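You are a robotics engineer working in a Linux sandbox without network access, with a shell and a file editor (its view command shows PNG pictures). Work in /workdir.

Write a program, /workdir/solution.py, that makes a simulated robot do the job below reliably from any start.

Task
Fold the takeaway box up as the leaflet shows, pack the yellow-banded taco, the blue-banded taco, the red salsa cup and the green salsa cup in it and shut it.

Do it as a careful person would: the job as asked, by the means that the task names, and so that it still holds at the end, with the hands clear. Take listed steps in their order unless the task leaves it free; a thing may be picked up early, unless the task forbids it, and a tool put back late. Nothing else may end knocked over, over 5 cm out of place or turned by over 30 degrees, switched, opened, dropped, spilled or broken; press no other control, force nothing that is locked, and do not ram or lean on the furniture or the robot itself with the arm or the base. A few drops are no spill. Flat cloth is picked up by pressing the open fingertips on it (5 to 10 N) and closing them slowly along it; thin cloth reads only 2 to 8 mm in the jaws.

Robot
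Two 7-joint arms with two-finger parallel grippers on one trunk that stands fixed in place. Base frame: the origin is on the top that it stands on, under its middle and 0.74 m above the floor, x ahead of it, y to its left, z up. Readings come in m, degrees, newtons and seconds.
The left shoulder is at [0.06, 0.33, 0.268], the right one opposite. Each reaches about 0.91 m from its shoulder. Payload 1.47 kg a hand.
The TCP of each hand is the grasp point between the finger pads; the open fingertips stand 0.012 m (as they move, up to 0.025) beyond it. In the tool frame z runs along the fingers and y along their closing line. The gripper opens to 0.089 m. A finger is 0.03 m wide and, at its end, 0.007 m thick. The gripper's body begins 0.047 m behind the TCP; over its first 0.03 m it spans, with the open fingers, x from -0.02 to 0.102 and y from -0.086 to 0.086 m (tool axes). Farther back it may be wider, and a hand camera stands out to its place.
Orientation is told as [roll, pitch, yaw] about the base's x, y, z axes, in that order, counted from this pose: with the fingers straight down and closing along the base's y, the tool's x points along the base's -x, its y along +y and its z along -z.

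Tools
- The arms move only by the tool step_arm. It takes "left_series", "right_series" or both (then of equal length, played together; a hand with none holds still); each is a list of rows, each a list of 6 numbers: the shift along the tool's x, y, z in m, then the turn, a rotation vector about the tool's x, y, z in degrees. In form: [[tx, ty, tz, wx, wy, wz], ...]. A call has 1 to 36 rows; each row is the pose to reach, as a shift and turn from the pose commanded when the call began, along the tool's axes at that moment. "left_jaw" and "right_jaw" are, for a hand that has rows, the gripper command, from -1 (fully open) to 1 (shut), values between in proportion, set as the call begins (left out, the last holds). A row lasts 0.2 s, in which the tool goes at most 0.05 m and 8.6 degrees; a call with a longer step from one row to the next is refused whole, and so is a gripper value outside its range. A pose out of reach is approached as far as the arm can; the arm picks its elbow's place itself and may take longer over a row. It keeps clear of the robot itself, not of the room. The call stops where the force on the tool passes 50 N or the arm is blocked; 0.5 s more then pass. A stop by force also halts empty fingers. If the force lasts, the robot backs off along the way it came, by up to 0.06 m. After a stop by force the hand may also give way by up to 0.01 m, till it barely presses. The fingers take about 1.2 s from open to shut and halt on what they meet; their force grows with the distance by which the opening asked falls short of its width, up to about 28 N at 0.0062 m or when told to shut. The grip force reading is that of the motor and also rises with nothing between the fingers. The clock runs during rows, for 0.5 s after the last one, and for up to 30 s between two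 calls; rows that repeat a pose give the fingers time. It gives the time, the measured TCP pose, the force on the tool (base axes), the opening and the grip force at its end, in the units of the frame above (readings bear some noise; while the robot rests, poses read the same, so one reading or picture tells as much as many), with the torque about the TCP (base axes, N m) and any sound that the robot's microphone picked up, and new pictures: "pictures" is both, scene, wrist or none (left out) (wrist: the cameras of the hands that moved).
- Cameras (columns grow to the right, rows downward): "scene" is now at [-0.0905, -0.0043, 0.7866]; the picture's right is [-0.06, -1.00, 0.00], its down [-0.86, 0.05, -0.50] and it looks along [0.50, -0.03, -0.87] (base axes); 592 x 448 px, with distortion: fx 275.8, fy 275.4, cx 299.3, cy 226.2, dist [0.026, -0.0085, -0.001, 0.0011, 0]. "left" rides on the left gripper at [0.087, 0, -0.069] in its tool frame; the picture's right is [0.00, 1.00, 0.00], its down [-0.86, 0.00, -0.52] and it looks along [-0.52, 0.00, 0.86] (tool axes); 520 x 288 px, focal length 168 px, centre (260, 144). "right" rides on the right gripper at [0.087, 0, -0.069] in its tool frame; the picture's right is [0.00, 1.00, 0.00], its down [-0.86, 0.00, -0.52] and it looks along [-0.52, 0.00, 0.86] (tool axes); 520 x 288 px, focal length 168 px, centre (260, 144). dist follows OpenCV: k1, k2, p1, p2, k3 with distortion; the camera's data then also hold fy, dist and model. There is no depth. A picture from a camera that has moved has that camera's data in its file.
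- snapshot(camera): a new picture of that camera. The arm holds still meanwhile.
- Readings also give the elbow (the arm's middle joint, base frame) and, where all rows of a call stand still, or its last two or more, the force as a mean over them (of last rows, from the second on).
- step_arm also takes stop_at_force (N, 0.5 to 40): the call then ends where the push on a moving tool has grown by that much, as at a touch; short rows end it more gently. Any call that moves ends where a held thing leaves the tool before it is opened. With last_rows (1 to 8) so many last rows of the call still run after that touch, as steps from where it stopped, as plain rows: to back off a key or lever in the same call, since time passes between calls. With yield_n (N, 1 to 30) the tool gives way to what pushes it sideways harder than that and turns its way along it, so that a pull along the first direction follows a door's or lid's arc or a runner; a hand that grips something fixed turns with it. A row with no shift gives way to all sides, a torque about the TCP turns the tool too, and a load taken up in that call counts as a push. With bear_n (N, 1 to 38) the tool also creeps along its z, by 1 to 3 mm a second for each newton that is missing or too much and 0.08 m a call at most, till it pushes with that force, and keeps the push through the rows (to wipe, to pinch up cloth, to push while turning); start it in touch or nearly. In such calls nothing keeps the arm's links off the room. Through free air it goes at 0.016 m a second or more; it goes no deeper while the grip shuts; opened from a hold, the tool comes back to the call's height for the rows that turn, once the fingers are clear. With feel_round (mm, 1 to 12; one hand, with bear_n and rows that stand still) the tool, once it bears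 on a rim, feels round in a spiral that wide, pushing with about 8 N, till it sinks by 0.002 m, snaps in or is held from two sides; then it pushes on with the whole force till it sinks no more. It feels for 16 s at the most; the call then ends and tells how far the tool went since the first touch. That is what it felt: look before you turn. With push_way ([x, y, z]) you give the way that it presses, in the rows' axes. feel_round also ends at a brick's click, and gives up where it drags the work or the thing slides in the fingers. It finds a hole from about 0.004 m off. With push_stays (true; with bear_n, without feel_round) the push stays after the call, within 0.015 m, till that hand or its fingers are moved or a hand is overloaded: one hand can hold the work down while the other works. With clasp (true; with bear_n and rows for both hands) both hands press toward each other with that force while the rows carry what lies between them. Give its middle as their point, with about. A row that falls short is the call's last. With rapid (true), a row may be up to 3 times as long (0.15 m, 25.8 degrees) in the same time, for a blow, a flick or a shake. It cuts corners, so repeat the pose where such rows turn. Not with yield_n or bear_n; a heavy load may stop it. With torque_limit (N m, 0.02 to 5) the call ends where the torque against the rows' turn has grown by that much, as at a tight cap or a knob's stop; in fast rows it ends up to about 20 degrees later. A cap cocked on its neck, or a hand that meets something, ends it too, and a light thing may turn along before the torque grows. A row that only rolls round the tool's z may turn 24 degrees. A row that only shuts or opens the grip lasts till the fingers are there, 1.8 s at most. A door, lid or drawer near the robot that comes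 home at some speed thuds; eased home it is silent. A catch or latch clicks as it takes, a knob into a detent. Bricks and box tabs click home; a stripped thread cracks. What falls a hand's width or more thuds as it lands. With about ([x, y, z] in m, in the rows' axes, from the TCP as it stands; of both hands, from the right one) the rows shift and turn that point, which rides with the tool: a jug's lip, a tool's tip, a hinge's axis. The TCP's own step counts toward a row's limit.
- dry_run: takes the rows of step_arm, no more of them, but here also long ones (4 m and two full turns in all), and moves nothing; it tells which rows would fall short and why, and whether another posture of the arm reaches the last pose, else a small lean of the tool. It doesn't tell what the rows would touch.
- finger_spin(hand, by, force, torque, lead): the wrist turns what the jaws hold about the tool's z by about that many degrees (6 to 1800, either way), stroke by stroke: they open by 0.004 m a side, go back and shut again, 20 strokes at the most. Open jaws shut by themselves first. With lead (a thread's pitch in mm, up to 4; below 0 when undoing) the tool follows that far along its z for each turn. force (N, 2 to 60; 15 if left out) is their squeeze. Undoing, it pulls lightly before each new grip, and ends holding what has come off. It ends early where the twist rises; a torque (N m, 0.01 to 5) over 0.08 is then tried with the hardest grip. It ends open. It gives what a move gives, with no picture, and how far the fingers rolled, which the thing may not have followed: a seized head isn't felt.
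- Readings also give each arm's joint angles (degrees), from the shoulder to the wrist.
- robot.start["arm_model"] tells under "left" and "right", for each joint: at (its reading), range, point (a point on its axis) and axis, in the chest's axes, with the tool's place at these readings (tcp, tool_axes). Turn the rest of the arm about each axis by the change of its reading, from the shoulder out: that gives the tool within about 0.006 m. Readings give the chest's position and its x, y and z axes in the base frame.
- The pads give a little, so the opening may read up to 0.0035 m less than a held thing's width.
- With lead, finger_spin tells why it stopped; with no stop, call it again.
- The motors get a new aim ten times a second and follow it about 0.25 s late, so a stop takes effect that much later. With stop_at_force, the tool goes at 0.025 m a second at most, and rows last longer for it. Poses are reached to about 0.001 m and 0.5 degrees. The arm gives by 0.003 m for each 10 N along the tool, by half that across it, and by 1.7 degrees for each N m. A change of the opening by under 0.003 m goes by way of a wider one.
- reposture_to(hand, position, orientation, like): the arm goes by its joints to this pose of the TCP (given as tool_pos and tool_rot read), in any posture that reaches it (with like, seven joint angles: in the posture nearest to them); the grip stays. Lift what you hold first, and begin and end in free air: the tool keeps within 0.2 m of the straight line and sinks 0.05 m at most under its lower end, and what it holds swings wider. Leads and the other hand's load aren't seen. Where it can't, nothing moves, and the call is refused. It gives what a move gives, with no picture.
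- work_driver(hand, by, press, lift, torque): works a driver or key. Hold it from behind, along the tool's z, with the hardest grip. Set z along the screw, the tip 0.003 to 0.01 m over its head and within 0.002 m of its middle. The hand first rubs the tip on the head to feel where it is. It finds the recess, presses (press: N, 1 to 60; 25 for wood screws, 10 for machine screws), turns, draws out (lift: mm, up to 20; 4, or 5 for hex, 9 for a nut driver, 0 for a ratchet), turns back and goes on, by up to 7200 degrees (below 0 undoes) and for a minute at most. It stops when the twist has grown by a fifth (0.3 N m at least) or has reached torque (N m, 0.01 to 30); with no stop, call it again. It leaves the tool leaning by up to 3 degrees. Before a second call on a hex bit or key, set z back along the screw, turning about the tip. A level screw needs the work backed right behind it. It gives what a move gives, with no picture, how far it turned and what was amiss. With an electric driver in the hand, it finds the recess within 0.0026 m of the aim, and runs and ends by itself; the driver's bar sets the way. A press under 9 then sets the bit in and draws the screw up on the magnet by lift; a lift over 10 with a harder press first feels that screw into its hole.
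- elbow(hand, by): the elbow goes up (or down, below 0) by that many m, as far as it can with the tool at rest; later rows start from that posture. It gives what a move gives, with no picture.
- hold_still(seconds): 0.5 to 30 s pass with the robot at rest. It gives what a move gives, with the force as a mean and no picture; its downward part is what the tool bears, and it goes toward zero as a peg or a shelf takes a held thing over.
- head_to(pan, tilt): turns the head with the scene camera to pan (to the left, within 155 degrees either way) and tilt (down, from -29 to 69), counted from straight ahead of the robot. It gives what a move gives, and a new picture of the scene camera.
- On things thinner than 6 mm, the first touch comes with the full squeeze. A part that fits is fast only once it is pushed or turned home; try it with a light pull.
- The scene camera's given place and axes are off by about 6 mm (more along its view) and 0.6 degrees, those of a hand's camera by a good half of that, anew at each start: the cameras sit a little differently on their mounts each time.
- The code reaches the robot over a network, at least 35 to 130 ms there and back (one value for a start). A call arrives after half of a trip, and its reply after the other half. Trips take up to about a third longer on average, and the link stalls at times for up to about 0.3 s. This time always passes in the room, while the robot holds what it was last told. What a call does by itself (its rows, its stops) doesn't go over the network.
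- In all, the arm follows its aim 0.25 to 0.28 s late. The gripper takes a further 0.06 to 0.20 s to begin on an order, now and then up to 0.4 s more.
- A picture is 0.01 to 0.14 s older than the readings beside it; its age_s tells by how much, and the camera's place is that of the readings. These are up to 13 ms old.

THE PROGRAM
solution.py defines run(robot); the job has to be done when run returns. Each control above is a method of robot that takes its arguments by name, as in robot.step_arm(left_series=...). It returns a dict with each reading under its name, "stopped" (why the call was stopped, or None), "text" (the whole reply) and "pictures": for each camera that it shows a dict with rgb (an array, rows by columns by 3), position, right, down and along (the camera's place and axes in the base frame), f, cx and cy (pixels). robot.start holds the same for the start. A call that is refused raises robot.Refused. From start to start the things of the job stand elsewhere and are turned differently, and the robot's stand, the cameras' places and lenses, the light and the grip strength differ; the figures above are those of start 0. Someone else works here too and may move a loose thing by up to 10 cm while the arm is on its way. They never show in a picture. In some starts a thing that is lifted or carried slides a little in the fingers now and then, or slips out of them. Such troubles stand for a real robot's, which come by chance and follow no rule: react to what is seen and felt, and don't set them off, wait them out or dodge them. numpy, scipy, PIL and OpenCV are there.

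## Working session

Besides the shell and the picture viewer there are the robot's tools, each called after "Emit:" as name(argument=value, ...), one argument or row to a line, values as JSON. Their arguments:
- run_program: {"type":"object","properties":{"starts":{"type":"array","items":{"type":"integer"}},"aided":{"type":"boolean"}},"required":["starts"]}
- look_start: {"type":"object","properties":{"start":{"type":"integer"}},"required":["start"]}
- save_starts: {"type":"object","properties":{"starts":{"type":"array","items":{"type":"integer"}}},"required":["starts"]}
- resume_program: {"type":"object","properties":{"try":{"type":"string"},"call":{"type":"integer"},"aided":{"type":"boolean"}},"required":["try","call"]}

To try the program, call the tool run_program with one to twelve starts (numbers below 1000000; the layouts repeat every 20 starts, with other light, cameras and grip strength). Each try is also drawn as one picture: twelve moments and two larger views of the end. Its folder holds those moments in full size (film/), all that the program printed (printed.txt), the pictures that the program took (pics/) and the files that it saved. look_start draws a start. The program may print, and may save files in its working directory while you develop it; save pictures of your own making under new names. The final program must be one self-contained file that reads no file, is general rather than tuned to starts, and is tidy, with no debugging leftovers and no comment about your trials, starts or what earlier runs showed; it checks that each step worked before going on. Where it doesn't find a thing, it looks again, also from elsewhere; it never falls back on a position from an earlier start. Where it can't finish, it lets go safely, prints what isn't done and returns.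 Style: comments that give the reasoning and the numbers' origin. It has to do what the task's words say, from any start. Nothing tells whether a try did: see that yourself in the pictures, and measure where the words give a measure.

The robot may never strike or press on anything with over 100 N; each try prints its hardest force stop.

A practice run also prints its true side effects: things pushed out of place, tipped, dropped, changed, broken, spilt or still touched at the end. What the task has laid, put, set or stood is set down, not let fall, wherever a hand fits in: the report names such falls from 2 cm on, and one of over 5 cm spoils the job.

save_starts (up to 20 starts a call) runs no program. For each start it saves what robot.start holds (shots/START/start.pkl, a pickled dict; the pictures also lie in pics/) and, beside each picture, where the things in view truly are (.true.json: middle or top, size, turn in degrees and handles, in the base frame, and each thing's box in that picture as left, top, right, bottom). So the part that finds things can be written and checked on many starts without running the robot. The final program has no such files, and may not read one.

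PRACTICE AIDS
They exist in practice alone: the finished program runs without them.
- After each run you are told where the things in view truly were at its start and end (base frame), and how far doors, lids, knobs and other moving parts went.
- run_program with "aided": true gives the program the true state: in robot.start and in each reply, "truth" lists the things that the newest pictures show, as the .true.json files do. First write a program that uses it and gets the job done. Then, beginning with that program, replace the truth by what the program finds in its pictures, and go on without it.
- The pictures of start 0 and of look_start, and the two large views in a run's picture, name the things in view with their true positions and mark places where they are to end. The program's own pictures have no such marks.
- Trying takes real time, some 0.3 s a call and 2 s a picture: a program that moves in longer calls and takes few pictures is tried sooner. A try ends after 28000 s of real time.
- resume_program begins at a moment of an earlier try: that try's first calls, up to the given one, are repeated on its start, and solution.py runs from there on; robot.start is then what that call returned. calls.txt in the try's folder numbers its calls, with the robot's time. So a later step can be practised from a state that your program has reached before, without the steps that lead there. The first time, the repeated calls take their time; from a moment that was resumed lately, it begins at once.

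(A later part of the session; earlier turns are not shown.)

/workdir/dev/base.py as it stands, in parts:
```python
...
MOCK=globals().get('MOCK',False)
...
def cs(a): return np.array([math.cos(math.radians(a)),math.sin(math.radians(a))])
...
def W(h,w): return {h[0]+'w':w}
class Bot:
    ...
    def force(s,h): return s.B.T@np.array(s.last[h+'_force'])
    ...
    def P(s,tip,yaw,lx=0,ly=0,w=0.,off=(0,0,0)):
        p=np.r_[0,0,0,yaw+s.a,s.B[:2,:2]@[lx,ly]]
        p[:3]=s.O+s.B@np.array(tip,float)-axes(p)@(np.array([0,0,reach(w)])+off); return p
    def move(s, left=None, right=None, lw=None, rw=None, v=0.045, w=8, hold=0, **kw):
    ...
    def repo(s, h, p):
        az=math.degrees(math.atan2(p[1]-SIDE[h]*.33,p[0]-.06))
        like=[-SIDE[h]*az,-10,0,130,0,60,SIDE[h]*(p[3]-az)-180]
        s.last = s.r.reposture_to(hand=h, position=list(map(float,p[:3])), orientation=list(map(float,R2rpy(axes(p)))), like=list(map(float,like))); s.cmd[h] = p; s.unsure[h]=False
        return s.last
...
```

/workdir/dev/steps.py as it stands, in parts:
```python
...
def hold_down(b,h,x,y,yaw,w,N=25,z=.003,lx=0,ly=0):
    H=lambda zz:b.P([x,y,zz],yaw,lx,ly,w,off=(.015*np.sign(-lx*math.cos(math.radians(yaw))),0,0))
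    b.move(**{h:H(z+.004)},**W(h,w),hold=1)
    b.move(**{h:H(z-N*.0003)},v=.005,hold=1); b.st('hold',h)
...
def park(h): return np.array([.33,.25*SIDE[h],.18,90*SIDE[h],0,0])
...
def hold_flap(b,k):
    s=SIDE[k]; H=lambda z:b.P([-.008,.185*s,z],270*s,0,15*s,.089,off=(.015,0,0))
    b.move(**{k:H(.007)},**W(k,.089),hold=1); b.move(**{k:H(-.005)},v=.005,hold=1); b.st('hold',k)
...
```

```bash
cd /workdir; ls; ls runs | tail -30; cat dev/base.py
```

```text
dev
pics
runs
shots
solution.py
start0
002_start0
003_start0
004_start0
005_start13
006_start13
007_start13
008_start13
009_start13
010_start13
011_start13
012_start13
013_start13
014_start13
015_start9
016_start9
017_start9
018_start9
019_start9
020_start9
021_start9
022_start9
023_start9
024_start9
import numpy as np, cv2, math, pickle, json
from scipy.spatial.transform import Rotation as Rot
R0 = np.diag([-1., 1., -1.])
HANDS=('left','right'); SIDE={'left':1,'right':-1}; OTHER={'left':'right','right':'left'}
MOCK=globals().get('MOCK',False)
_log=open('log.txt','w')
def log(*a):
    print(*[np.round(x,4).tolist() if isinstance(x,np.ndarray) else (round(x,4) if isinstance(x,float) else x) for x in a],file=_log,flush=True)
def rpy2R(r): return Rot.from_euler('xyz', r, degrees=True).as_matrix() @ R0
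def R2rpy(R): return Rot.from_matrix(R @ R0).as_euler('xyz', degrees=True)
def rot(ax,deg): return Rot.from_euler(ax,deg,degrees=True).as_matrix()
def unit(v):
    v = np.asarray(v, float); return v / np.linalg.norm(v)
def cs(a): return np.array([math.cos(math.radians(a)),math.sin(math.radians(a))])
def reach(w): return math.sqrt(.055**2-(w/2-.009)**2)-.030
def jaw_of(w): return float(np.clip(1-2*w/.089,-1,1))
def axes(p): return Rot.from_rotvec([-p[5],p[4],0],degrees=True).as_matrix()@rpy2R([0,0,p[3]])
def W(h,w): return {h[0]+'w':w}
class Bot:
    def __init__(s, robot):
        s.r = robot; s.last = robot.start
        s.cmd = {h: s.pose(h) for h in HANDS}
        s.O=np.zeros(3); s.a=0.; s.th={}; s.unsure={h:True for h in HANDS}; s.note(robot.start)
    B=property(lambda s:rot('z',s.a))
    def meas(s, h): return np.array(s.last[h + '_tool_pos']), rpy2R(s.last[h + '_tool_rot'])
    def pose(s,h):
        p,R=s.meas(h); up=-R[:,2]; n=np.hypot(*up[:2]); lean=up[:2]/max(n,1e-9)*math.degrees(math.atan2(n,up[2]))
        F=axes([0,0,0,0,*lean]).T@R; yaw=-math.degrees(math.atan2(F[1,0],F[0,0]))
        az=math.degrees(math.atan2(p[1]-SIDE[h]*.33,p[0]-.06)); guess=az+SIDE[h]*(180+s.last[h+'_joint angles'][6])
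        return np.r_[p,guess+(yaw-guess+180)%360-180,lean]
    def force(s,h): return s.B.T@np.array(s.last[h+'_force'])
    def tip(s,h):
        p,R=s.meas(h); return s.B.T@(p+R[:,2]*reach(s.last[h+'_width'])-s.O)
    def P(s,tip,yaw,lx=0,ly=0,w=0.,off=(0,0,0)):
        p=np.r_[0,0,0,yaw+s.a,s.B[:2,:2]@[lx,ly]]
        p[:3]=s.O+s.B@np.array(tip,float)-axes(p)@(np.array([0,0,reach(w)])+off); return p
    def move(s, left=None, right=None, lw=None, rw=None, v=0.045, w=8, hold=0, **kw):
        paths={h:p for h,p in (('left',left),('right',right)) if p is not None}
        for h in paths:
            if s.unsure[h]:
                F=np.array(s.last[h+'_force']); p=s.pose(h); R=axes(p); free=np.linalg.norm(F)<2
                if not free: p[:3]-=R@(R.T@F*[.0004,.0004,.0003])
                s.cmd[h]=p; s.unsure[h]=not free
        paths={h:[s.cmd[h]]+(p if isinstance(p,list) else [p]) for h,p in paths.items()}
        m=max(len(p) for p in paths.values())
        for p in paths.values(): p+= [p[-1]]*(m-len(p))
        dense={h:[] for h in paths}
        for i in range(1,m):
            n=1
            for p in paths.values():
                d=p[i]-p[i-1]; n=max(n,math.ceil(np.linalg.norm(d[:3])/v-1e-6),math.ceil(np.linalg.norm(d[3:])/w-1e-6))
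            for h,p in paths.items(): dense[h]+=[p[i-1]+(p[i]-p[i-1])*k/n for k in range(1,n+1)]
        for d in dense.values(): d+=[d[-1]]*hold
        N=len(next(iter(dense.values()))); pics=kw.pop('pictures',None)
        for i in range(0,N,36):
            a=dict(kw)
            for h,d in dense.items():
                p0=s.cmd[h]; Ra=axes(p0)
                a[h+'_series']=[list(Ra.T@(p-p0)[:3])+list(Rot.from_matrix(Ra.T@axes(p)).as_rotvec(degrees=True)) for p in d[i:i+36]]
                ww=lw if h=='left' else rw
                if ww is not None: a[h+'_jaw']=jaw_of(ww)
            if pics and i+36>=N: a['pictures']=pics
            s.last=s.r.step_arm(**a)
            for h,d in dense.items(): s.cmd[h]=d[i:i+36][-1]
            extra=[l for l in s.last['text'].split('\n') if l and not l.startswith(('t:','left_','right_','chest','head','left joints','right joints','stops so far'))]
            if extra: log('   !!',extra)
            cut=s.last['stopped'] or 'out of reach' in s.last['text']
            if cut or 'bear_n' in kw or 'yield_n' in kw:
                for h in dense: s.cmd[h]=s.pose(h); s.unsure[h]=True
            if cut: break
        s.note(s.last)
        return s.last
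    def note(s,r):
        for t in r.get('truth') or []: s.th[t['name'].replace('takeaway box ','')]=t
    def repo(s, h, p):
        az=math.degrees(math.atan2(p[1]-SIDE[h]*.33,p[0]-.06))
        like=[-SIDE[h]*az,-10,0,130,0,60,SIDE[h]*(p[3]-az)-180]
        s.last = s.r.reposture_to(hand=h, position=list(map(float,p[:3])), orientation=list(map(float,R2rpy(axes(p)))), like=list(map(float,like))); s.cmd[h] = p; s.unsure[h]=False
        return s.last
    def frame(s):
        if MOCK and s.O.any(): return
        t=s.th['takeaway box']; s.O=np.array([t['centre'][0],t['centre'][1],0.]); a=t['yaw']-90
        pv=[np.array(s.th[n]['pivot']) for n in ('right outer wall','left outer wall') if n in s.th]
        if len(pv)==2:
            d=pv[0]-pv[1]; e=math.degrees(math.atan2(-d[0],d[1]))
            if abs(e-a)<.7: a=e
        s.a=a; log('frame',s.O,a)
    def angles(s,r=None):
        r=r or s.last
        def ab(n):
            n=n.split()[2:]; sd={'right':'+','left':'-'}.get(n[0],'')
            return ''.join(w[0] for w in n[bool(sd):]).upper()+sd
        o=[f"{ab(t['name'])}={t['now']:.0f}" for t in sorted(r.get('truth') or [],key=lambda t:t['name']) if 'now' in t and abs(t['now'])>.5]
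        bx=[(*t['centre'],t['yaw'],t['tilt']) for t in r.get('truth') or [] if t['name']=='takeaway box']
        return ' '.join(o)+f' box={bx}'.replace(' ','')
    def st(s,tag,*hs):
        log(tag,f"t{s.last['t']}",*[f"{h[0].upper()}{np.round(s.tip(h)*1000,1).tolist()} F{np.round(s.force(h),1).tolist()} w{s.last[h+'_width']*1000:.0f}".replace(', ',',') for h in hs], s.angles().replace('box',' box') if s.last.get('pictures') else '')
class Kin:
    def __init__(s, start, h):
        m=start['arm_model'][h]; C=np.array(start['chest axes']).T; c=np.array(start['chest position'])
        s.at=np.radians(m['at']); s.lo,s.hi=np.radians(m['range']).T
        s.pt=np.array(m['point'])@C.T+c; s.ax=np.array([unit(C@a) for a in m['axis']])
        s.tcp=C@m['tcp']+c; s.Rt=Rot.from_matrix(C@np.array(m['tool_axes']).T).as_matrix()
    def fk(s,q):
        R=np.eye(3); t=np.zeros(3); pts=[]; axs=[]
        steps=Rot.from_rotvec(s.ax*(q-s.at)[:,None]).as_matrix()
        for p,a,S in zip(s.pt,s.ax,steps):
            pts.append(R@p+t); axs.append(R@a); t=t+R@(p-S@p); R=R@S
        return R@s.tcp+t,R@s.Rt,np.array(pts),np.array(axs)
    def track(s,q,pose,pull=None,n=60):
        q=q.copy()
        for i in range(n):
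            p,R,pts,axs=s.fk(q)
            e=np.r_[pose[0]-p,.3*Rot.from_matrix(pose[1]@R.T).as_rotvec()]
            J=np.vstack([np.cross(axs,p-pts).T,.3*axs.T]); Ji=J.T@np.linalg.inv(J@J.T+1e-5*np.eye(6))
            d=Ji@e
            if pull is not None: d=d+.5*(np.eye(7)-Ji@J)@(pull-q)*np.array([1,1,1,1,1,1,1])
            m=np.abs(d).max(); q+=d*min(1,.2/max(m,1e-9))
            if m<1e-4: break
        return q
```

```bash
cd /workdir; cat dev/steps.py; echo ------; cat dev/e1.py; echo -----; cat dev/mock.py
```

```text
LEAD=np.array([-.015,0,0])
def hold_down(b,h,x,y,yaw,w,N=25,z=.003,lx=0,ly=0):
    H=lambda zz:b.P([x,y,zz],yaw,lx,ly,w,off=(.015*np.sign(-lx*math.cos(math.radians(yaw))),0,0))
    b.move(**{h:H(z+.004)},**W(h,w),hold=1)
    b.move(**{h:H(z-N*.0003)},v=.005,hold=1); b.st('hold',h)
def pick_worker(b):
    def room(h):
        s=SIDE[h]; w=b.P([.08,.03*s,0],0)[:2]; k=b.P([-.03,.03*s,0],0)[:2]
        def d(p,a,c): t=np.clip((p-a)@(c-a)/((c-a)@(c-a)),0,1); return np.linalg.norm(p-a-t*(c-a))
        return min(d(k,np.array([.06,.33*s]),w),d(w,np.array([.06,-.33*s]),k))
    log('room',room('left'),room('right'))
    return max(HANDS,key=room)
def front_wall(b,h):
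    s=SIDE[h]; k=OTHER[h]; Y=.03*s; go=lambda p,**kw:b.move(**{h:p},**kw)
    b.move(**{k:b.P([-.02,Y,.06],0,-14,w=.089),h:b.P([.145,Y,.05],180*s)},**W(k,.089),**W(h,0))
    hold_down(b,k,-.035,Y,0,.089,N=30,lx=-14)
    Q=lambda x,z,lx=0:b.P([x,Y,z],180*s,lx,off=LEAD)
    def edge(a,pre,below):
        c,s=cs(a); return (.064+.0573*c+.0015*s-pre,.0015+.0573*s-.0015*c-below)
    go(Q(.128,.006),hold=1); go(Q(.128,.0005),v=.003,hold=1); b.st('down',h)
    go(Q(.1213-.009,.0005),v=.004,hold=1); b.st('push',k,h)
    go([Q(*edge(a,.009,-.0005)) for a in range(4,25,4)],hold=1,pictures='wrist'); b.st('stroke1',k,h)
    go([Q(.13,.024),Q(.13,.006)],v=.01,hold=1,pictures='wrist'); b.st('rel',h)
    go(Q(.128,.0005),v=.003,hold=1)
    go(Q(.1213-.006,.0005),v=.004,hold=1); b.st('push',k,h)
    go([Q(*edge(a,.006,.003)) for a in range(8,41,4)],hold=1,pictures='wrist'); b.st('stroke2',k,h)
    go([Q(*edge(a,np.interp(a,[40,80],[.006,.003]),np.interp(a,[40,80],[.003,.010])),np.interp(a,[40,100],[0,21])) for a in range(48,89,8)],hold=1,pictures='wrist'); b.st('stroke2',k,h)
    def face(a,r=.047):
        c,s=cs(a); return (.064+r*c+.0015*s,.0015+r*s-.0015*c,np.interp(a,[40,100],[0,21]))
    go([Q(*face(a)) for a in range(96,161,8)],hold=2,pictures='wrist'); b.st('over',k,h)
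    go([Q(*face(a)) for a in range(150,69,-20)]+[Q(.11,.08)],hold=2,pictures='wrist'); b.st('rel',k,h)
def park(h): return np.array([.33,.25*SIDE[h],.18,90*SIDE[h],0,0])
def carry(b,h,xc,yc):
    s=SIDE[h]; k=OTHER[h]; go=lambda p,**kw:b.move(**{h:p},**kw)
    b.move(**{k:[b.P([-.03,.03*s,.1],0,-14,w=.089),park(k)]})
    G=lambda z:b.P([.065,.035*s,z],90*s)
    go(G(.08),**W(h,.04)); go(G(.03),hold=1); go(G(.03),**W(h,0),hold=5); b.st('pinch',h)
    O0=b.O.copy(); a0=b.a; path=[]
    for f in np.linspace(0,1,11)[1:]:
        b.O=O0+(np.array([xc,yc,0])-O0)*f; b.a=a0*(1-f); path.append(G(.03))
    go(path,v=.015,hold=1); b.st('moved',h)
    go(G(.03),**W(h,.04),hold=3); go(G(.15),pictures='both'); b.st('up',h)
def back_wall(b,h):
    s=SIDE[h]; k=OTHER[h]; go=lambda p,**kw:b.move(**{h:p},**kw)
    r0=.165; Y=.114*s
    def edge(a,pre,below):
        c,sn=cs(a); return (-.064-r0*c-.0015*sn+pre-.0017,.0015+r0*sn-.0015*c-below,-.37*pre)
    Q=lambda x,z,dy=0:b.P([x,Y+dy*s,z],180*s,0,-s*np.interp(x,[-.19,-.1],[6,0]),off=-LEAD)
    b.move(**{k:b.P([-.02,.01*s,.1],-180*s,14,w=.089),h:Q(-.24,.06)},**W(k,.089),**W(h,0))
    hold_down(b,k,-.008,.01*s,-180*s,.089,N=32,lx=14)
    go(Q(-.24,.004),hold=2); b.st('hover',h); b.unsure[h]=True; go(Q(-.238,0),v=.003,hold=1); b.st('down',h)
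    go(Q(*edge(0,.007,0)),v=.004,hold=1); b.st('push',k,h)
    go([Q(*edge(a,.007*cs(a)[0],.007*cs(a)[1])) for a in range(4,37,4)],hold=1,pictures='both'); b.st('stroke1',k,h)
    go([Q(-.225,.09),Q(-.24,.05),Q(-.24,.003)],v=.03,hold=1,pictures='both'); b.st('rel',h)
    st=lambda a:Q(*edge(a,.007,np.interp(a,[0,15,30,45,70],[0,0,.003,.010,.018])))
    go([st(a) for a in np.arange(0,41,4)],hold=1,pictures='both'); b.st('stroke2',k,h)
    go([st(a) for a in np.arange(47,90,7)],hold=1,pictures='both'); b.st('stroke2',k,h)
    go([Q(*edge(a,0,.018)) for a in range(80,34,-11)],hold=1,pictures='both'); b.st('rel',h)
    b.move(**{k:[b.P([-.02,.01*s,.1],-180*s,14,w=.089),b.P([0,-.19*s,.1],-270*s,0,-15*s,w=.089)]})
    hold_flap(b,k)
    def face(a,r=.145):
        c,sn=cs(a); return (-.064-r*c-.0015*sn,.0015+r*sn-.0015*c)
    go([Q(*edge(a,.002,.018)) for a in range(40,90,6)]+[Q(*face(a)) for a in range(92,147,6)],hold=2,pictures='both'); b.st('over',k,h)
    go([Q(*face(a)) for a in range(135,74,-12)]+[Q(-.13,.15,.04)],hold=2,pictures='both'); b.st('rel',k,h)
def hold_flap(b,k):
    s=SIDE[k]; H=lambda z:b.P([-.008,.185*s,z],270*s,0,15*s,.089,off=(.015,0,0))
    b.move(**{k:H(.007)},**W(k,.089),hold=1); b.move(**{k:H(-.005)},v=.005,hold=1); b.st('hold',k)
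def ear(b,h,f,wall,top):
    s=SIDE[h]; go=lambda p,**kw:b.move(**{h:p},**kw)
    c,sn=cs(wall); u=np.array([f*c,0,sn]); n=np.array([-f*sn,0,c]); y=np.array([0,s,0.])
    def at(a,r=.035,d=.04,up=0):
        ca,sa=cs(a); p=np.array([f*.064,s*.095,.0015+up])+r*u+d*(ca*y+sa*n)+.006*(sa*y-ca*n)
        ly=np.interp(a,[40,110],[30,0]) if f<0 else 10; lx=18 if f<0 else 0
        return b.P(p,270*s,lx,ly*s,off=(-.015,0,0))
    return at
def fold_ear(b,h,f,wall,top):
    at=ear(b,h,f,wall,top); go=lambda p,**kw:b.move(**{h:p},**kw)
    go([at(-45,d=.06,up=.06),at(-45)],**W(h,0))
    go([at(a) for a in np.linspace(-30,top,14)],hold=2,pictures='wrist'); b.st('ear',h)
    go([at(a) for a in np.linspace(top,55,6)]+[at(55,d=.06,up=.06)],hold=1,pictures='wrist'); b.st('rel',h)
------
def run(robot):
    b=Bot(robot); b.O=np.array([.372,0,0]); b.a=0
    if MOCK: b.repo('left',park('left')); b.repo('right',b.P([.065,-.035,.15],-90))
    b.move(right=b.P([-.1,-.15,.15],-140))
    back_wall(b,'right')
    b.move(right=b.P([-.1,-.19,.12],-270,18,-25))
    fold_ear(b,'right',-1,76,140)
    fold_ear(b,'right',1,76,165)
-----
"""kinematic stand-in: python dev/mock.py start [program]; reports joint ranges and clearances per call"""
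import sys,pickle,json,glob,math,copy,os,numpy as np
from scipy.spatial.transform import Rotation as Rot
from scipy.spatial import cKDTree
os.makedirs('/tmp/mock',exist_ok=True)
start=int(sys.argv[1]); src=open(sys.argv[2] if len(sys.argv)>2 else 'solution.py').read()
S=pickle.load(open(f'shots/{start}/start.pkl','rb')); th={}
for f in glob.glob(f'shots/{start}/pics/*.true.json'):
    for t in json.load(open(f))['things']: th[t['name']]=t
basesrc=open('dev/base.py').read()
os.chdir('/tmp/mock'); B={}; exec(basesrc,B); G={'MOCK':True}; exec(src,G)
Kin,rpy2R,R2rpy,reach=B['Kin'],B['rpy2R'],B['R2rpy'],B['reach']
def boxpts(x,y,z,d=.008):
    g=np.stack(np.meshgrid(*[np.linspace(a,b,max(2,int(abs(b-a)/d)+1)) for a,b in (x,y,z)],indexing='ij'),-1)
    m=np.ones(g.shape[:3],bool); m[1:-1,1:-1,1:-1]=False; return g[m]
def cloud(w):
    r=reach(w); P=[]; t=.0245
    for s in (1,-1):
        P.append(boxpts((-.015,.015),(s*w/2,s*(w/2+.006)),(r-.012,r)))
        P.append(boxpts((-.015,.015),(s*w/2,s*(w/2+.014)),(r-.045,r-.012)))
        P.append(boxpts((-.012,.012),(s*w/2,s*(w/2+.042)),(-.075,-.045)))
    P.append(boxpts((-.025,.025),(-.053,.053),(t-.1,t-.062)))
    P.append(boxpts((-.036,.036),(-.05,.05),(t-.18,t-.1)))
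    P.append(boxpts((-.056,-.03),(-.02,.02),(t-.145,t-.107)))
    P.append(boxpts((.073,.112),(-.012,.012),(t-.127,t-.094)))
    P.append(boxpts((.038,.075),(-.005,.005),(t-.15,t-.12)))
    P.append(boxpts((-.036,.036),(-.036,.036),(t-.32,t-.18),.014))
    return np.vstack(P)
def seg(P,a,b):
    t=np.clip((P-a)@(b-a)/((b-a)@(b-a)),0,1); return np.linalg.norm(P-a-t[:,None]*(b-a),axis=1)
class R:
    class Refused(Exception): pass
    def __init__(s):
        s.start=dict(S,truth=list(th.values())); s.k={h:Kin(S,h) for h in ('left','right')}
        s.q={h:np.radians(S[h+'_joint angles']) for h in s.k}; s.w={h:S[h+'_width'] for h in s.k}
        s.c={h:(np.array(S[h+'_tool_pos']),rpy2R(S[h+'_tool_rot'])) for h in s.k}; s.t=0; s.n=0; s.sum={}
    def clear(s):
        C={h:s.c[h][0]+cloud(s.w[h])@s.c[h][1].T for h in s.k}; pts={h:s.k[h].fk(s.q[h])[2] for h in s.k}
        hh=cKDTree(C['left']).query(C['right'])[0].min(); o={'hh':hh}
        fa={h:np.vstack([np.linspace(pts[h][3],pts[h][5],12),np.linspace(pts[h][5],pts[h][6],4)]) for h in s.k}
        o['arms']=min(cKDTree(fa['left']).query(fa['right'])[0].min()-.10,*[cKDTree(fa[a]).query(C[b])[0].min()-.05 for a,b in (('left','right'),('right','left'))])
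        A=np.vstack(list(C.values()))
        o['post']=min(seg(A,np.zeros(3),np.array([-.02,0,.8])).min()-.04,np.linalg.norm(np.maximum(np.abs(A-[.035,0,.05])-[.035,.023,.05],0),axis=1).min())
        o['base']=min(seg(A,np.array([.06,y,0]),np.array([.06,y,.3])).min()-.07 for y in (.33,-.33))
        m=A[:,0]<.405; o['table']=A[m,2].min() if m.any() else 1
        o['jl']=min(np.degrees(np.minimum(s.q[h]-s.k[h].lo,s.k[h].hi-s.q[h])).min() for h in s.k)/1000
        return o
    def rep(s,tag,worst,hs):
        s.n+=1; lim={'hh':.015,'arms':.015,'post':.015,'base':.02,'table':-.006,'jl':.008,'err':None}
        bad={k:round(v*1000) for k,v in worst.items() if (v>.002 if k=='err' else v<lim[k])}
        for k,v in bad.items(): s.sum[(tag,k)]=min(s.sum.get((tag,k),99),v) if k!='err' else v
        if '-v' in sys.argv: print(s.n,f't={s.t:.0f}',tag,'BAD' if bad else '',bad or '',*[(h[0],np.round(s.c[h][0],3).tolist(),np.degrees(s.q[h]).round().astype(int).tolist()) for h in hs])
        r={'stopped':None,'text':'','t':s.t,'pictures':{},'truth':[]}
        for h in s.k:
            r.update({h+'_tool_pos':s.c[h][0].tolist(),h+'_tool_rot':R2rpy(s.c[h][1]).tolist(),h+'_force':[0,0,0],h+'_mean force':[0,0,0],h+'_ft_torque':[0,0,0],h+'_width':s.w[h],h+'_grasp_force':0,h+'_joint angles':np.degrees(s.q[h]).tolist()})
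        return r
    def step_arm(s,**a):
        hs=[h for h in s.k if h+'_series' in a]; c0=dict(s.c); worst={}; n=len(a[hs[0]+'_series']); assert n<=36
        for h in hs:
            if h+'_jaw' in a: s.w[h]=(1-a[h+'_jaw'])/2*.089
        for i in range(n):
            e=0
            for h in hs:
                r=np.array(a[h+'_series'][i]); p,Rm=c0[h]; new=(p+Rm@r[:3],Rm@Rot.from_rotvec(r[3:],degrees=True).as_matrix())
                assert np.linalg.norm(new[0]-s.c[h][0])<=.0501
                s.c[h]=new; s.q[h]=s.k[h].track(s.q[h],s.c[h]); e=max(e,np.linalg.norm(s.k[h].fk(s.q[h])[0]-new[0]))
            if i%2==0 or i==n-1:
                for k,v in s.clear().items(): worst[k]=min(worst.get(k,9),v)
            worst['err']=max(worst.get('err',0),e)
        s.t+=.2*n+.6
        f=sys._getframe(2)
        while f.f_code.co_name in('<lambda>','go','hold_down'): f=f.f_back
        return s.rep(f.f_code.co_name+(':'+str(f.f_lineno) if '-v' in sys.argv or '-l' in sys.argv else ''),worst,hs)
    def reposture_to(s,hand,position,orientation,like=None):
        s.c[hand]=(np.array(position),rpy2R(orientation)); s.q[hand]=s.k[hand].track(np.radians(like),s.c[hand],pull=np.radians(like)); s.t+=3
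        return s.rep('repo',s.clear(),[hand])
    def hold_still(s,seconds): s.t+=seconds; return s.rep('still',{},[])
    def snapshot(s,camera): return {'pictures':{},'truth':[]}
r=R(); G['run'](r); print(start,'calls',r.n,'time',round(r.t),*[f'{t}/{k}={v}' for (t,k),v in r.sum.items()])
```

View /workdir/start0/pics/000_scene.png

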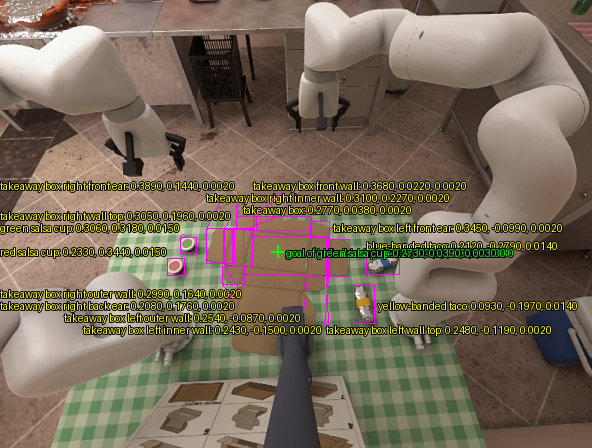

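```bash
cd /workdir; ls start0/pics pics; cat runs/024_start9/log.txt; ls runs/024_start9 runs/024_start9/pics; cat dev/mont.py dev/rect.py; cat shots/9/pics/*scene.true.json | head -120
```

```text
pics:

start0/pics:
000_left.json
000_left.png
000_right.json
000_right.png
000_scene.json
000_scene.png
hold t57.8 L[-18.5,-10.4,5.9] F[-6.5,5.7,25.0] w90 
hover t59.5 R[-252.1,-113.2,6.4] F[1.3,0.7,-0.9] w0 
down t60.9 R[-252.7,-113.7,0.6] F[-1.1,-0.2,3.4] w0 
push t62.5 L[-14.6,-11.1,5.5] F[-0.5,1.8,19.0] w90 R[-242.6,-112.4,0.6] F[-12.8,-4.8,9.3] w0 
stroke1 t65.1 L[-13.4,-11.0,5.6] F[1.6,1.8,18.8] w90 R[-212.0,-114.0,91.2] F[-6.2,-2.8,1.6] w0 BW=20 FW=76 FE-=-17 LW-=8 L=17 FE+=-17 box=[(0.378,-0.001,0.002,91.0,0)]
rel t67.1 R[-256.2,-114.0,2.0] F[-0.7,-0.2,0.4] w0 BW=3 FW=76 FE-=-17 L=2 box=[(0.378,-0.001,0.002,91.0,0)]
stroke2 t70.2 L[-13.1,-10.9,5.5] F[1.8,2.4,17.8] w90 R[-201.8,-113.0,98.1] F[-7.1,-4.3,3.0] w0 BW=23 FW=76 FE-=-17 LW-=6 L=23 FE+=-17 box=[(0.379,-0.001,0.002,91.0,0)]
stroke2 t72.3 L[-13.0,-10.9,5.5] F[1.2,2.7,18.6] w90 R[-76.6,-112.2,147.9] F[-0.2,-0.5,0.0] w0 BW=9 FW=76 LW-=22 L=14 FE+=-17 box=[(0.379,-0.001,0.002,91.0,0)]
rel t74.2 R[-214.7,-113.5,77.2] F[-0.2,0.5,-0.7] w0 BW=9 FW=76 FE-=-17 LW-=22 L=14 FE+=-17 box=[(0.379,-0.001,0.002,91.0,0)]
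hold t80.5 L[-5.4,170.1,6.1] F[-7.2,-0.4,25.3] w89 
over t85.3 L[-5.1,170.1,6.1] F[-7.1,-0.4,24.8] w89 R[39.1,-113.9,82.3] F[-0.8,0.1,0.0] w0 FW=76 FE-=-17 FE+=-17 box=[(0.378,-0.001,0.002,91.0,0)]
rel t87.9 L[-5.0,170.1,6.4] F[-7.1,0.0,25.3] w90 R[-146.4,-155.3,148.0] F[-0.7,-0.6,0.0] w0 BW=10 FW=76 LW-=22 FE+=-17 LW+=1 box=[(0.378,-0.001,0.002,91.0,0)]
ear t96.2 R[-44.0,-84.6,41.4] F[0.4,-0.2,0.8] w0 BW=10 FE+=-17 IW+=1 box=[(0.378,-0.001,0.002,91.0,0)]
rel t98.6 R[-29.7,-149.3,99.8] F[0.0,0.2,0.0] w0 FE-=-17 FE+=-17 IW+=1 box=[(0.378,-0.001,0.002,91.0,0)]
ear t104.2 R[56.4,-73.5,35.7] F[0.0,0.1,0.1] w0 FW=68 FE-=153 OW-=1 FE+=-17 IW+=1 WT+=-1 box=[(0.377,0.0,0.002,91.0,0)]
rel t106.6 R[27.4,-150.9,101.8] F[-0.1,0.9,-0.3] w0 BE-=1 FE-=80 OW-=1 FE+=-17 IW+=1 WT+=-1 box=[(0.377,0.0,0.002,91.0,0)]
runs/024_start9:
calls.txt
film
film.png
log.txt
pics
printed.txt
solution.py

runs/024_start9/pics:
034_right.json
034_right.png
034_scene.json
034_scene.png
044_right.json
044_right.png
044_scene.json
044_scene.png
045_right.json
045_right.png
045_scene.json
045_scene.png
046_right.json
046_right.png
046_scene.json
046_scene.png
047_right.json
047_right.png
047_scene.json
047_scene.png
048_right.json
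048_right.png
048_scene.json
048_scene.png
053_right.json
053_right.png
053_scene.json
053_scene.png
054_right.json
054_right.png
054_scene.json
054_scene.png
057_right.json
057_right.png
059_right.json
059_right.png
061_right.json
061_right.png
063_right.json
063_right.png
import sys
from PIL import Image, ImageDraw
def mont(files, out, cols=2, scale=1.0):
    ims=[Image.open(f).convert('RGB') for f in files]
    ims=[im.resize((int(im.width*scale),int(im.height*scale)),Image.LANCZOS) for im in ims]
    w=max(i.width for i in ims); h=max(i.height for i in ims)
    W=Image.new('RGB',(w*cols,h*((len(ims)+cols-1)//cols)))
    for i,im in enumerate(ims):
        ImageDraw.Draw(im).text((3,3),files[i].split('/')[-1],fill=(255,255,0)); W.paste(im,((i%cols)*w,(i//cols)*h))
    W.save(out)
if __name__=='__main__': mont(sys.argv[4:],sys.argv[1],int(sys.argv[2]),float(sys.argv[3]))
import numpy as np, cv2, json, math
def load(f):
    c=json.load(open(f.replace('.png','.json'))); c={k:(np.array(v) if isinstance(v,list) else v) for k,v in c.items()}
    c['rgb']=cv2.imread(f)[:,:,::-1].copy(); return c
def proj(c,P):
    d=P-c['position']; x=d@c['right']; y=d@c['down']; z=d@c['along']; x=x/z; y=y/z
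    if 'dist' in c:
        k1,k2,p1,p2,k3=c['dist']; r=x*x+y*y; s=1+k1*r+k2*r*r+k3*r**3
        x,y=x*s+2*p1*x*y+p2*(r+2*x*x), y*s+p1*(r+2*y*y)+2*p2*x*y
    return np.stack([c['cx']+c['f']*x,c['cy']+c.get('fy',c['f'])*y],-1)
def rect(c,O,a,xr,yr,res,z=.003):
    X,Y=np.meshgrid(np.arange(xr[0],xr[1],res),np.arange(yr[0],yr[1],res),indexing='ij')
    ca,sa=math.cos(a),math.sin(a)
    P=np.stack([O[0]+ca*X-sa*Y,O[1]+sa*X+ca*Y,0*X+z],-1); uv=proj(c,P).astype(np.float32)
    return cv2.remap(c['rgb'],uv[...,0],uv[...,1],cv2.INTER_CUBIC)
{"time_s": 0.0, "things": [{"name": "takeaway box", "centre": [0.252, 0.03, 0.002], "size": [0.196, 0.128, 0.003], "yaw": 53.0, "tilt": 0, "foot_top_z": [0.0, 0.003], "box": [249, 209, 327, 278]}, {"name": "yellow-banded taco", "centre": [0.269, -0.341, 0.014], "size": [0.104, 0.039, 0.028], "yaw": 116.0, "tilt": 0, "foot_top_z": [0.0, 0.028], "box": [396, 227, 428, 248]}, {"name": "takeaway box inside", "top": [0.248, 0.032, 0.003], "size": [0.152, 0.101], "yaw": 53.0}, {"name": "blue-banded taco", "centre": [0.076, -0.187, 0.014], "size": [0.104, 0.039, 0.028], "yaw": 151.0, "tilt": 0, "foot_top_z": [0.0, 0.028], "box": [353, 283, 379, 320]}, {"name": "red salsa cup", "centre": [0.239, 0.415, 0.015], "size": [0.046, 0.044, 0.03], "yaw": 137.0, "tilt": 0, "foot_top_z": [0.0, 0.03], "box": [146, 232, 164, 248]}, {"name": "green salsa cup", "centre": [0.327, 0.348, 0.015], "size": [0.046, 0.044, 0.03], "yaw": 154.0, "tilt": 0, "foot_top_z": [0.0, 0.03], "box": [176, 206, 193, 222]}, {"name": "takeaway box front wall", "centre": [0.326, -0.026, 0.002], "moves": "turns", "axis": [-0.6, -0.8, 0.0], "pivot": [0.303, -0.009, 0.002], "now": 0.0, "shut_open": [90.0, 0.0], "box": [278, 198, 337, 244]}, {"name": "takeaway box right front ear", "centre":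 [0.399, 0.074, 0.002], "handles": [[0.41, 0.095, 0.002]], "moves": "turns", "axis": [0.8, -0.6, 0.0], "pivot": [0.384, 0.05, 0.002], "now": -0.0, "shut_open": [90.0, 0.0], "box": [265, 192, 288, 209]}, {"name": "takeaway box right inner wall", "centre": [0.367, 0.183, 0.002], "handles": [[0.379, 0.2, 0.002]], "moves": "turns", "axis": [0.8, -0.6, 0.0], "pivot": [0.35, 0.16, 0.002], "now": 0.0, "shut_open": [90.0, 0.0], "box": [222, 191, 261, 226]}, {"name": "takeaway box left front ear", "centre": [0.251, -0.124, 0.002], "handles": [[0.234, -0.14, 0.002]], "moves": "turns", "axis": [-0.8, 0.6, 0.0], "pivot": [0.27, -0.102, 0.002], "now": -0.0, "shut_open": [90.0, 0.0], "box": [327, 231, 350, 254]}, {"name": "takeaway box right wall top", "centre": [0.348, 0.158, 0.002], "moves": "turns", "axis": [0.8, -0.6, 0.0], "pivot": [0.345, 0.155, 0.002], "now": 0.0, "shut_open": [90.0, 0.0], "box": [235, 200, 262, 227]}, {"name": "takeaway box right outer wall", "centre": [0.328, 0.132, 0.002], "moves": "turns", "axis": [0.8, -0.6, 0.0], "pivot": [0.311, 0.108, 0.002], "now": 0.0, "shut_open": [90.0, 0.0], "box": [235, 200, 277, 238]}, {"name": "takeaway box right back ear", "centre": [0.252, 0.184, 0.002], "handles": [[0.27, 0.2, 0.002]], "moves": "turns", "axis": [0.8, -0.6, 0.0], "pivot": [0.234, 0.162, 0.002], "now": 0.0, "shut_open": [90.0, 0.0], "box": [227, 229, 249, 252]}, {"name": "takeaway box right lid wing", "centre": [0.168, 0.228, 0.002], "handles": [[0.168, 0.252, 0.002]], "moves": "turns", "axis": [0.8, -0.6, 0.0], "pivot": [0.158, 0.209, 0.002], "now": 0.0, "shut_open": [90.0, 0.0], "box": [202, 254, 238, 285]}, {"name": "takeaway box left outer wall", "centre": [0.175, -0.072, 0.002], "moves": "turns", "axis": [-0.8, 0.6, 0.0], "pivot": [0.193, -0.049, 0.002], "now":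 0.0, "shut_open": [90.0, 0.0], "box": [301, 245, 344, 290]}, {"name": "takeaway box left wall top", "centre": [0.156, -0.098, 0.002], "moves": "turns", "axis": [-0.8, 0.6, 0.0], "pivot": [0.158, -0.095, 0.002], "now": 0.0, "shut_open": [90.0, 0.0], "box": [318, 257, 345, 291]}]}
```

```bash
cd /workdir; python dev/mont.py /tmp/m.png 3 0.9 runs/024_start9/pics/044_scene.png runs/024_start9/pics/046_scene.png runs/024_start9/pics/047_scene.png runs/024_start9/pics/044_right.png runs/024_start9/pics/046_right.png runs/024_start9/pics/047_right.png; cat runs/019_start9/calls.txt | cut -c1-150 | head -50
```

```text
1 4.0 s reposture_to
2 5.7 s reposture_to
3 6.5 s reposture_to
4 7.3 s reposture_to
5 8.9 s step_arm
6 10.1 s step_arm
7 11.4 s step_arm
8 12.4 s step_arm
9 13.6 s step_arm
10 15.2 s step_arm
11 17.2 s step_arm
12 19.0 s step_arm
13 20.2 s step_arm
14 21.8 s step_arm
15 24.4 s step_arm
16 26.4 s step_arm
17 29.2 s step_arm
18 31.6 s step_arm
19 36.0 s step_arm
20 39.0 s step_arm
21 40.2 s step_arm
22 42.9 s step_arm
23 47.1 s step_arm
24 49.1 s step_arm
25 50.5 s step_arm
```

View /tmp/m.png

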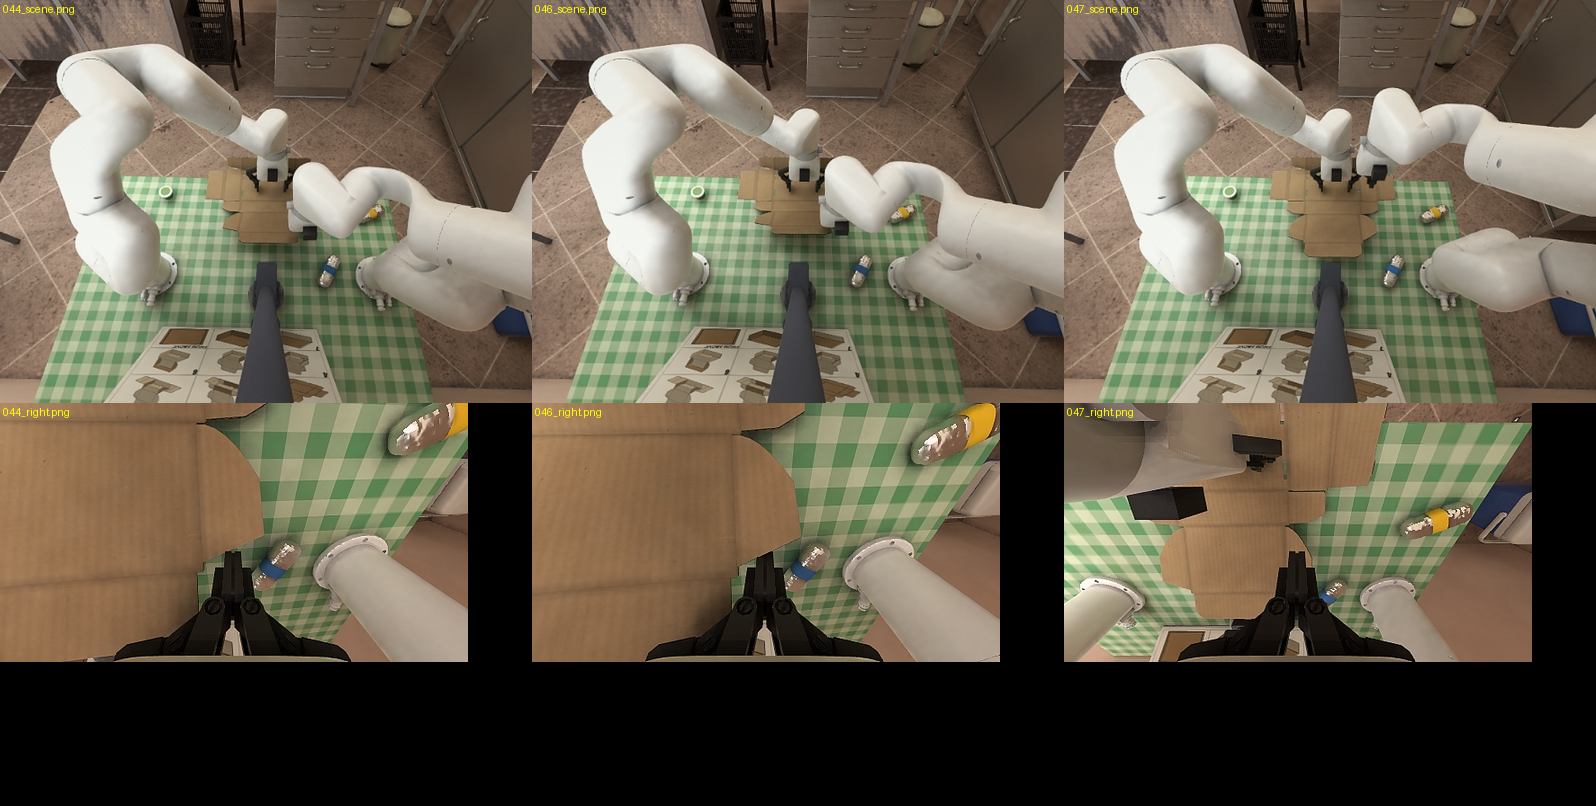

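```bash
cd /workdir; python - <<'E'
s=open('dev/steps.py').read()
i=s.index('def back_wall'); j=s.index('def hold_flap')
s=s[:i]+'''def neutral(b,k,want=(0,0)):
    F=b.force(k); p=b.cmd[k].copy(); p[:2]+=b.B[:2,:2]@(F[:2]-want)*.00042
    b.move(**{k:p},hold=1); b.st('neutral',k)
def back_wall(b,h):
    s=SIDE[h]; k=OTHER[h]; go=lambda p,**kw:b.move(**{h:p},**kw)
    r0=.170; Y=.116*s
    def edge(a,pre,below):
        c,sn=cs(a); r=r0-pre; return (-.064-r*c-.0015*sn,.0015+r*sn-.0015*c-below)
    Q=lambda x,z,dy=0:b.P([x,Y+dy*s,z],270*s,-5,0,w=.089,off=(0,-s*.0445,0))
    b.move(**{k:b.P([-.02,.01*s,.1],-180*s,14,w=.089),h:Q(-.245,.06)},**W(k,.089),**W(h,.089))
    hold_down(b,k,-.008,.01*s,-180*s,.089,N=32,lx=14); neutral(b,k,(3,0))
    go(Q(-.245,.004),hold=2); b.st('hover',h); b.unsure[h]=True; go(Q(-.243,0),v=.003,hold=1); b.st('down',h)
    go(Q(*edge(0,.005,0)),v=.004,hold=1); b.st('push',k,h)
    go([Q(*edge(a,np.interp(a,[0,36],[.005,.003]),0)) for a in range(4,37,4)],hold=1,pictures='both'); b.st('stroke1',k,h)
    go([Q(-.225,.09),Q(-.245,.05),Q(-.245,.003)],v=.03,hold=1,pictures='both'); b.st('rel',h)
    st=lambda a:Q(*edge(a,np.interp(a,[10,40,80],[.003,.002,.001]),np.interp(a,[0,8,80],[0,.02,.02])))
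    go([st(a) for a in np.arange(8,41,4)],hold=1,pictures='both'); b.st('stroke2',k,h)
    go([st(a) for a in np.arange(47,83,7)],hold=1,pictures='both'); b.st('stroke2',k,h)
    go([Q(*edge(a,-.002,.02)) for a in range(75,29,-11)],hold=1,pictures='both'); b.st('rel',h)
    b.move(**{k:[b.P([-.02,.01*s,.1],-180*s,14,w=.089),b.P([0,-.19*s,.1],-270*s,0,-15*s,w=.089)]})
    hold_flap(b,k)
    def face(a,r=.148):
        c,sn=cs(a); return (-.064-r*c-.0015*sn,.0015+r*sn-.0015*c)
    go([Q(*edge(a,.001,.02)) for a in range(35,90,6)]+[Q(*face(a)) for a in range(92,147,6)],hold=2,pictures='both'); b.st('over',k,h)
    go([Q(*face(a)) for a in range(135,74,-12)]+[Q(-.14,.14),Q(-.14,.14,.05)],hold=2,pictures='both'); b.st('rel',k,h)
'''+s[j:]
open('dev/steps.py','w').write(s)
E
cat > dev/e1.py <<'E'
def run(robot):
    b=Bot(robot); b.O=np.array([.372,0,0]); b.a=0
    if MOCK: b.repo('left',park('left')); b.repo('right',b.P([.065,-.035,.15],-90))
    b.move(right=b.P([-.1,-.15,.15],-200))
    back_wall(b,'right')
E
cat dev/base.py dev/steps.py dev/e1.py > solution.py; python dev/mock.py 9 solution.py -l
```

```text
9 calls 20 time 45 back_wall:172/jl=7 back_wall:173/jl=7 back_wall:173/table=-7 neutral:165/table=-7 neutral:165/jl=7 back_wall:174/table=-7 back_wall:174/jl=6 back_wall:175/table=-7 back_wall:175/jl=6 back_wall:176/table=-7 back_wall:176/jl=7 back_wall:177/table=-7 back_wall:177/jl=6 back_wall:179/table=-7 back_wall:179/jl=7 back_wall:180/table=-7 back_wall:181/table=-7
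```

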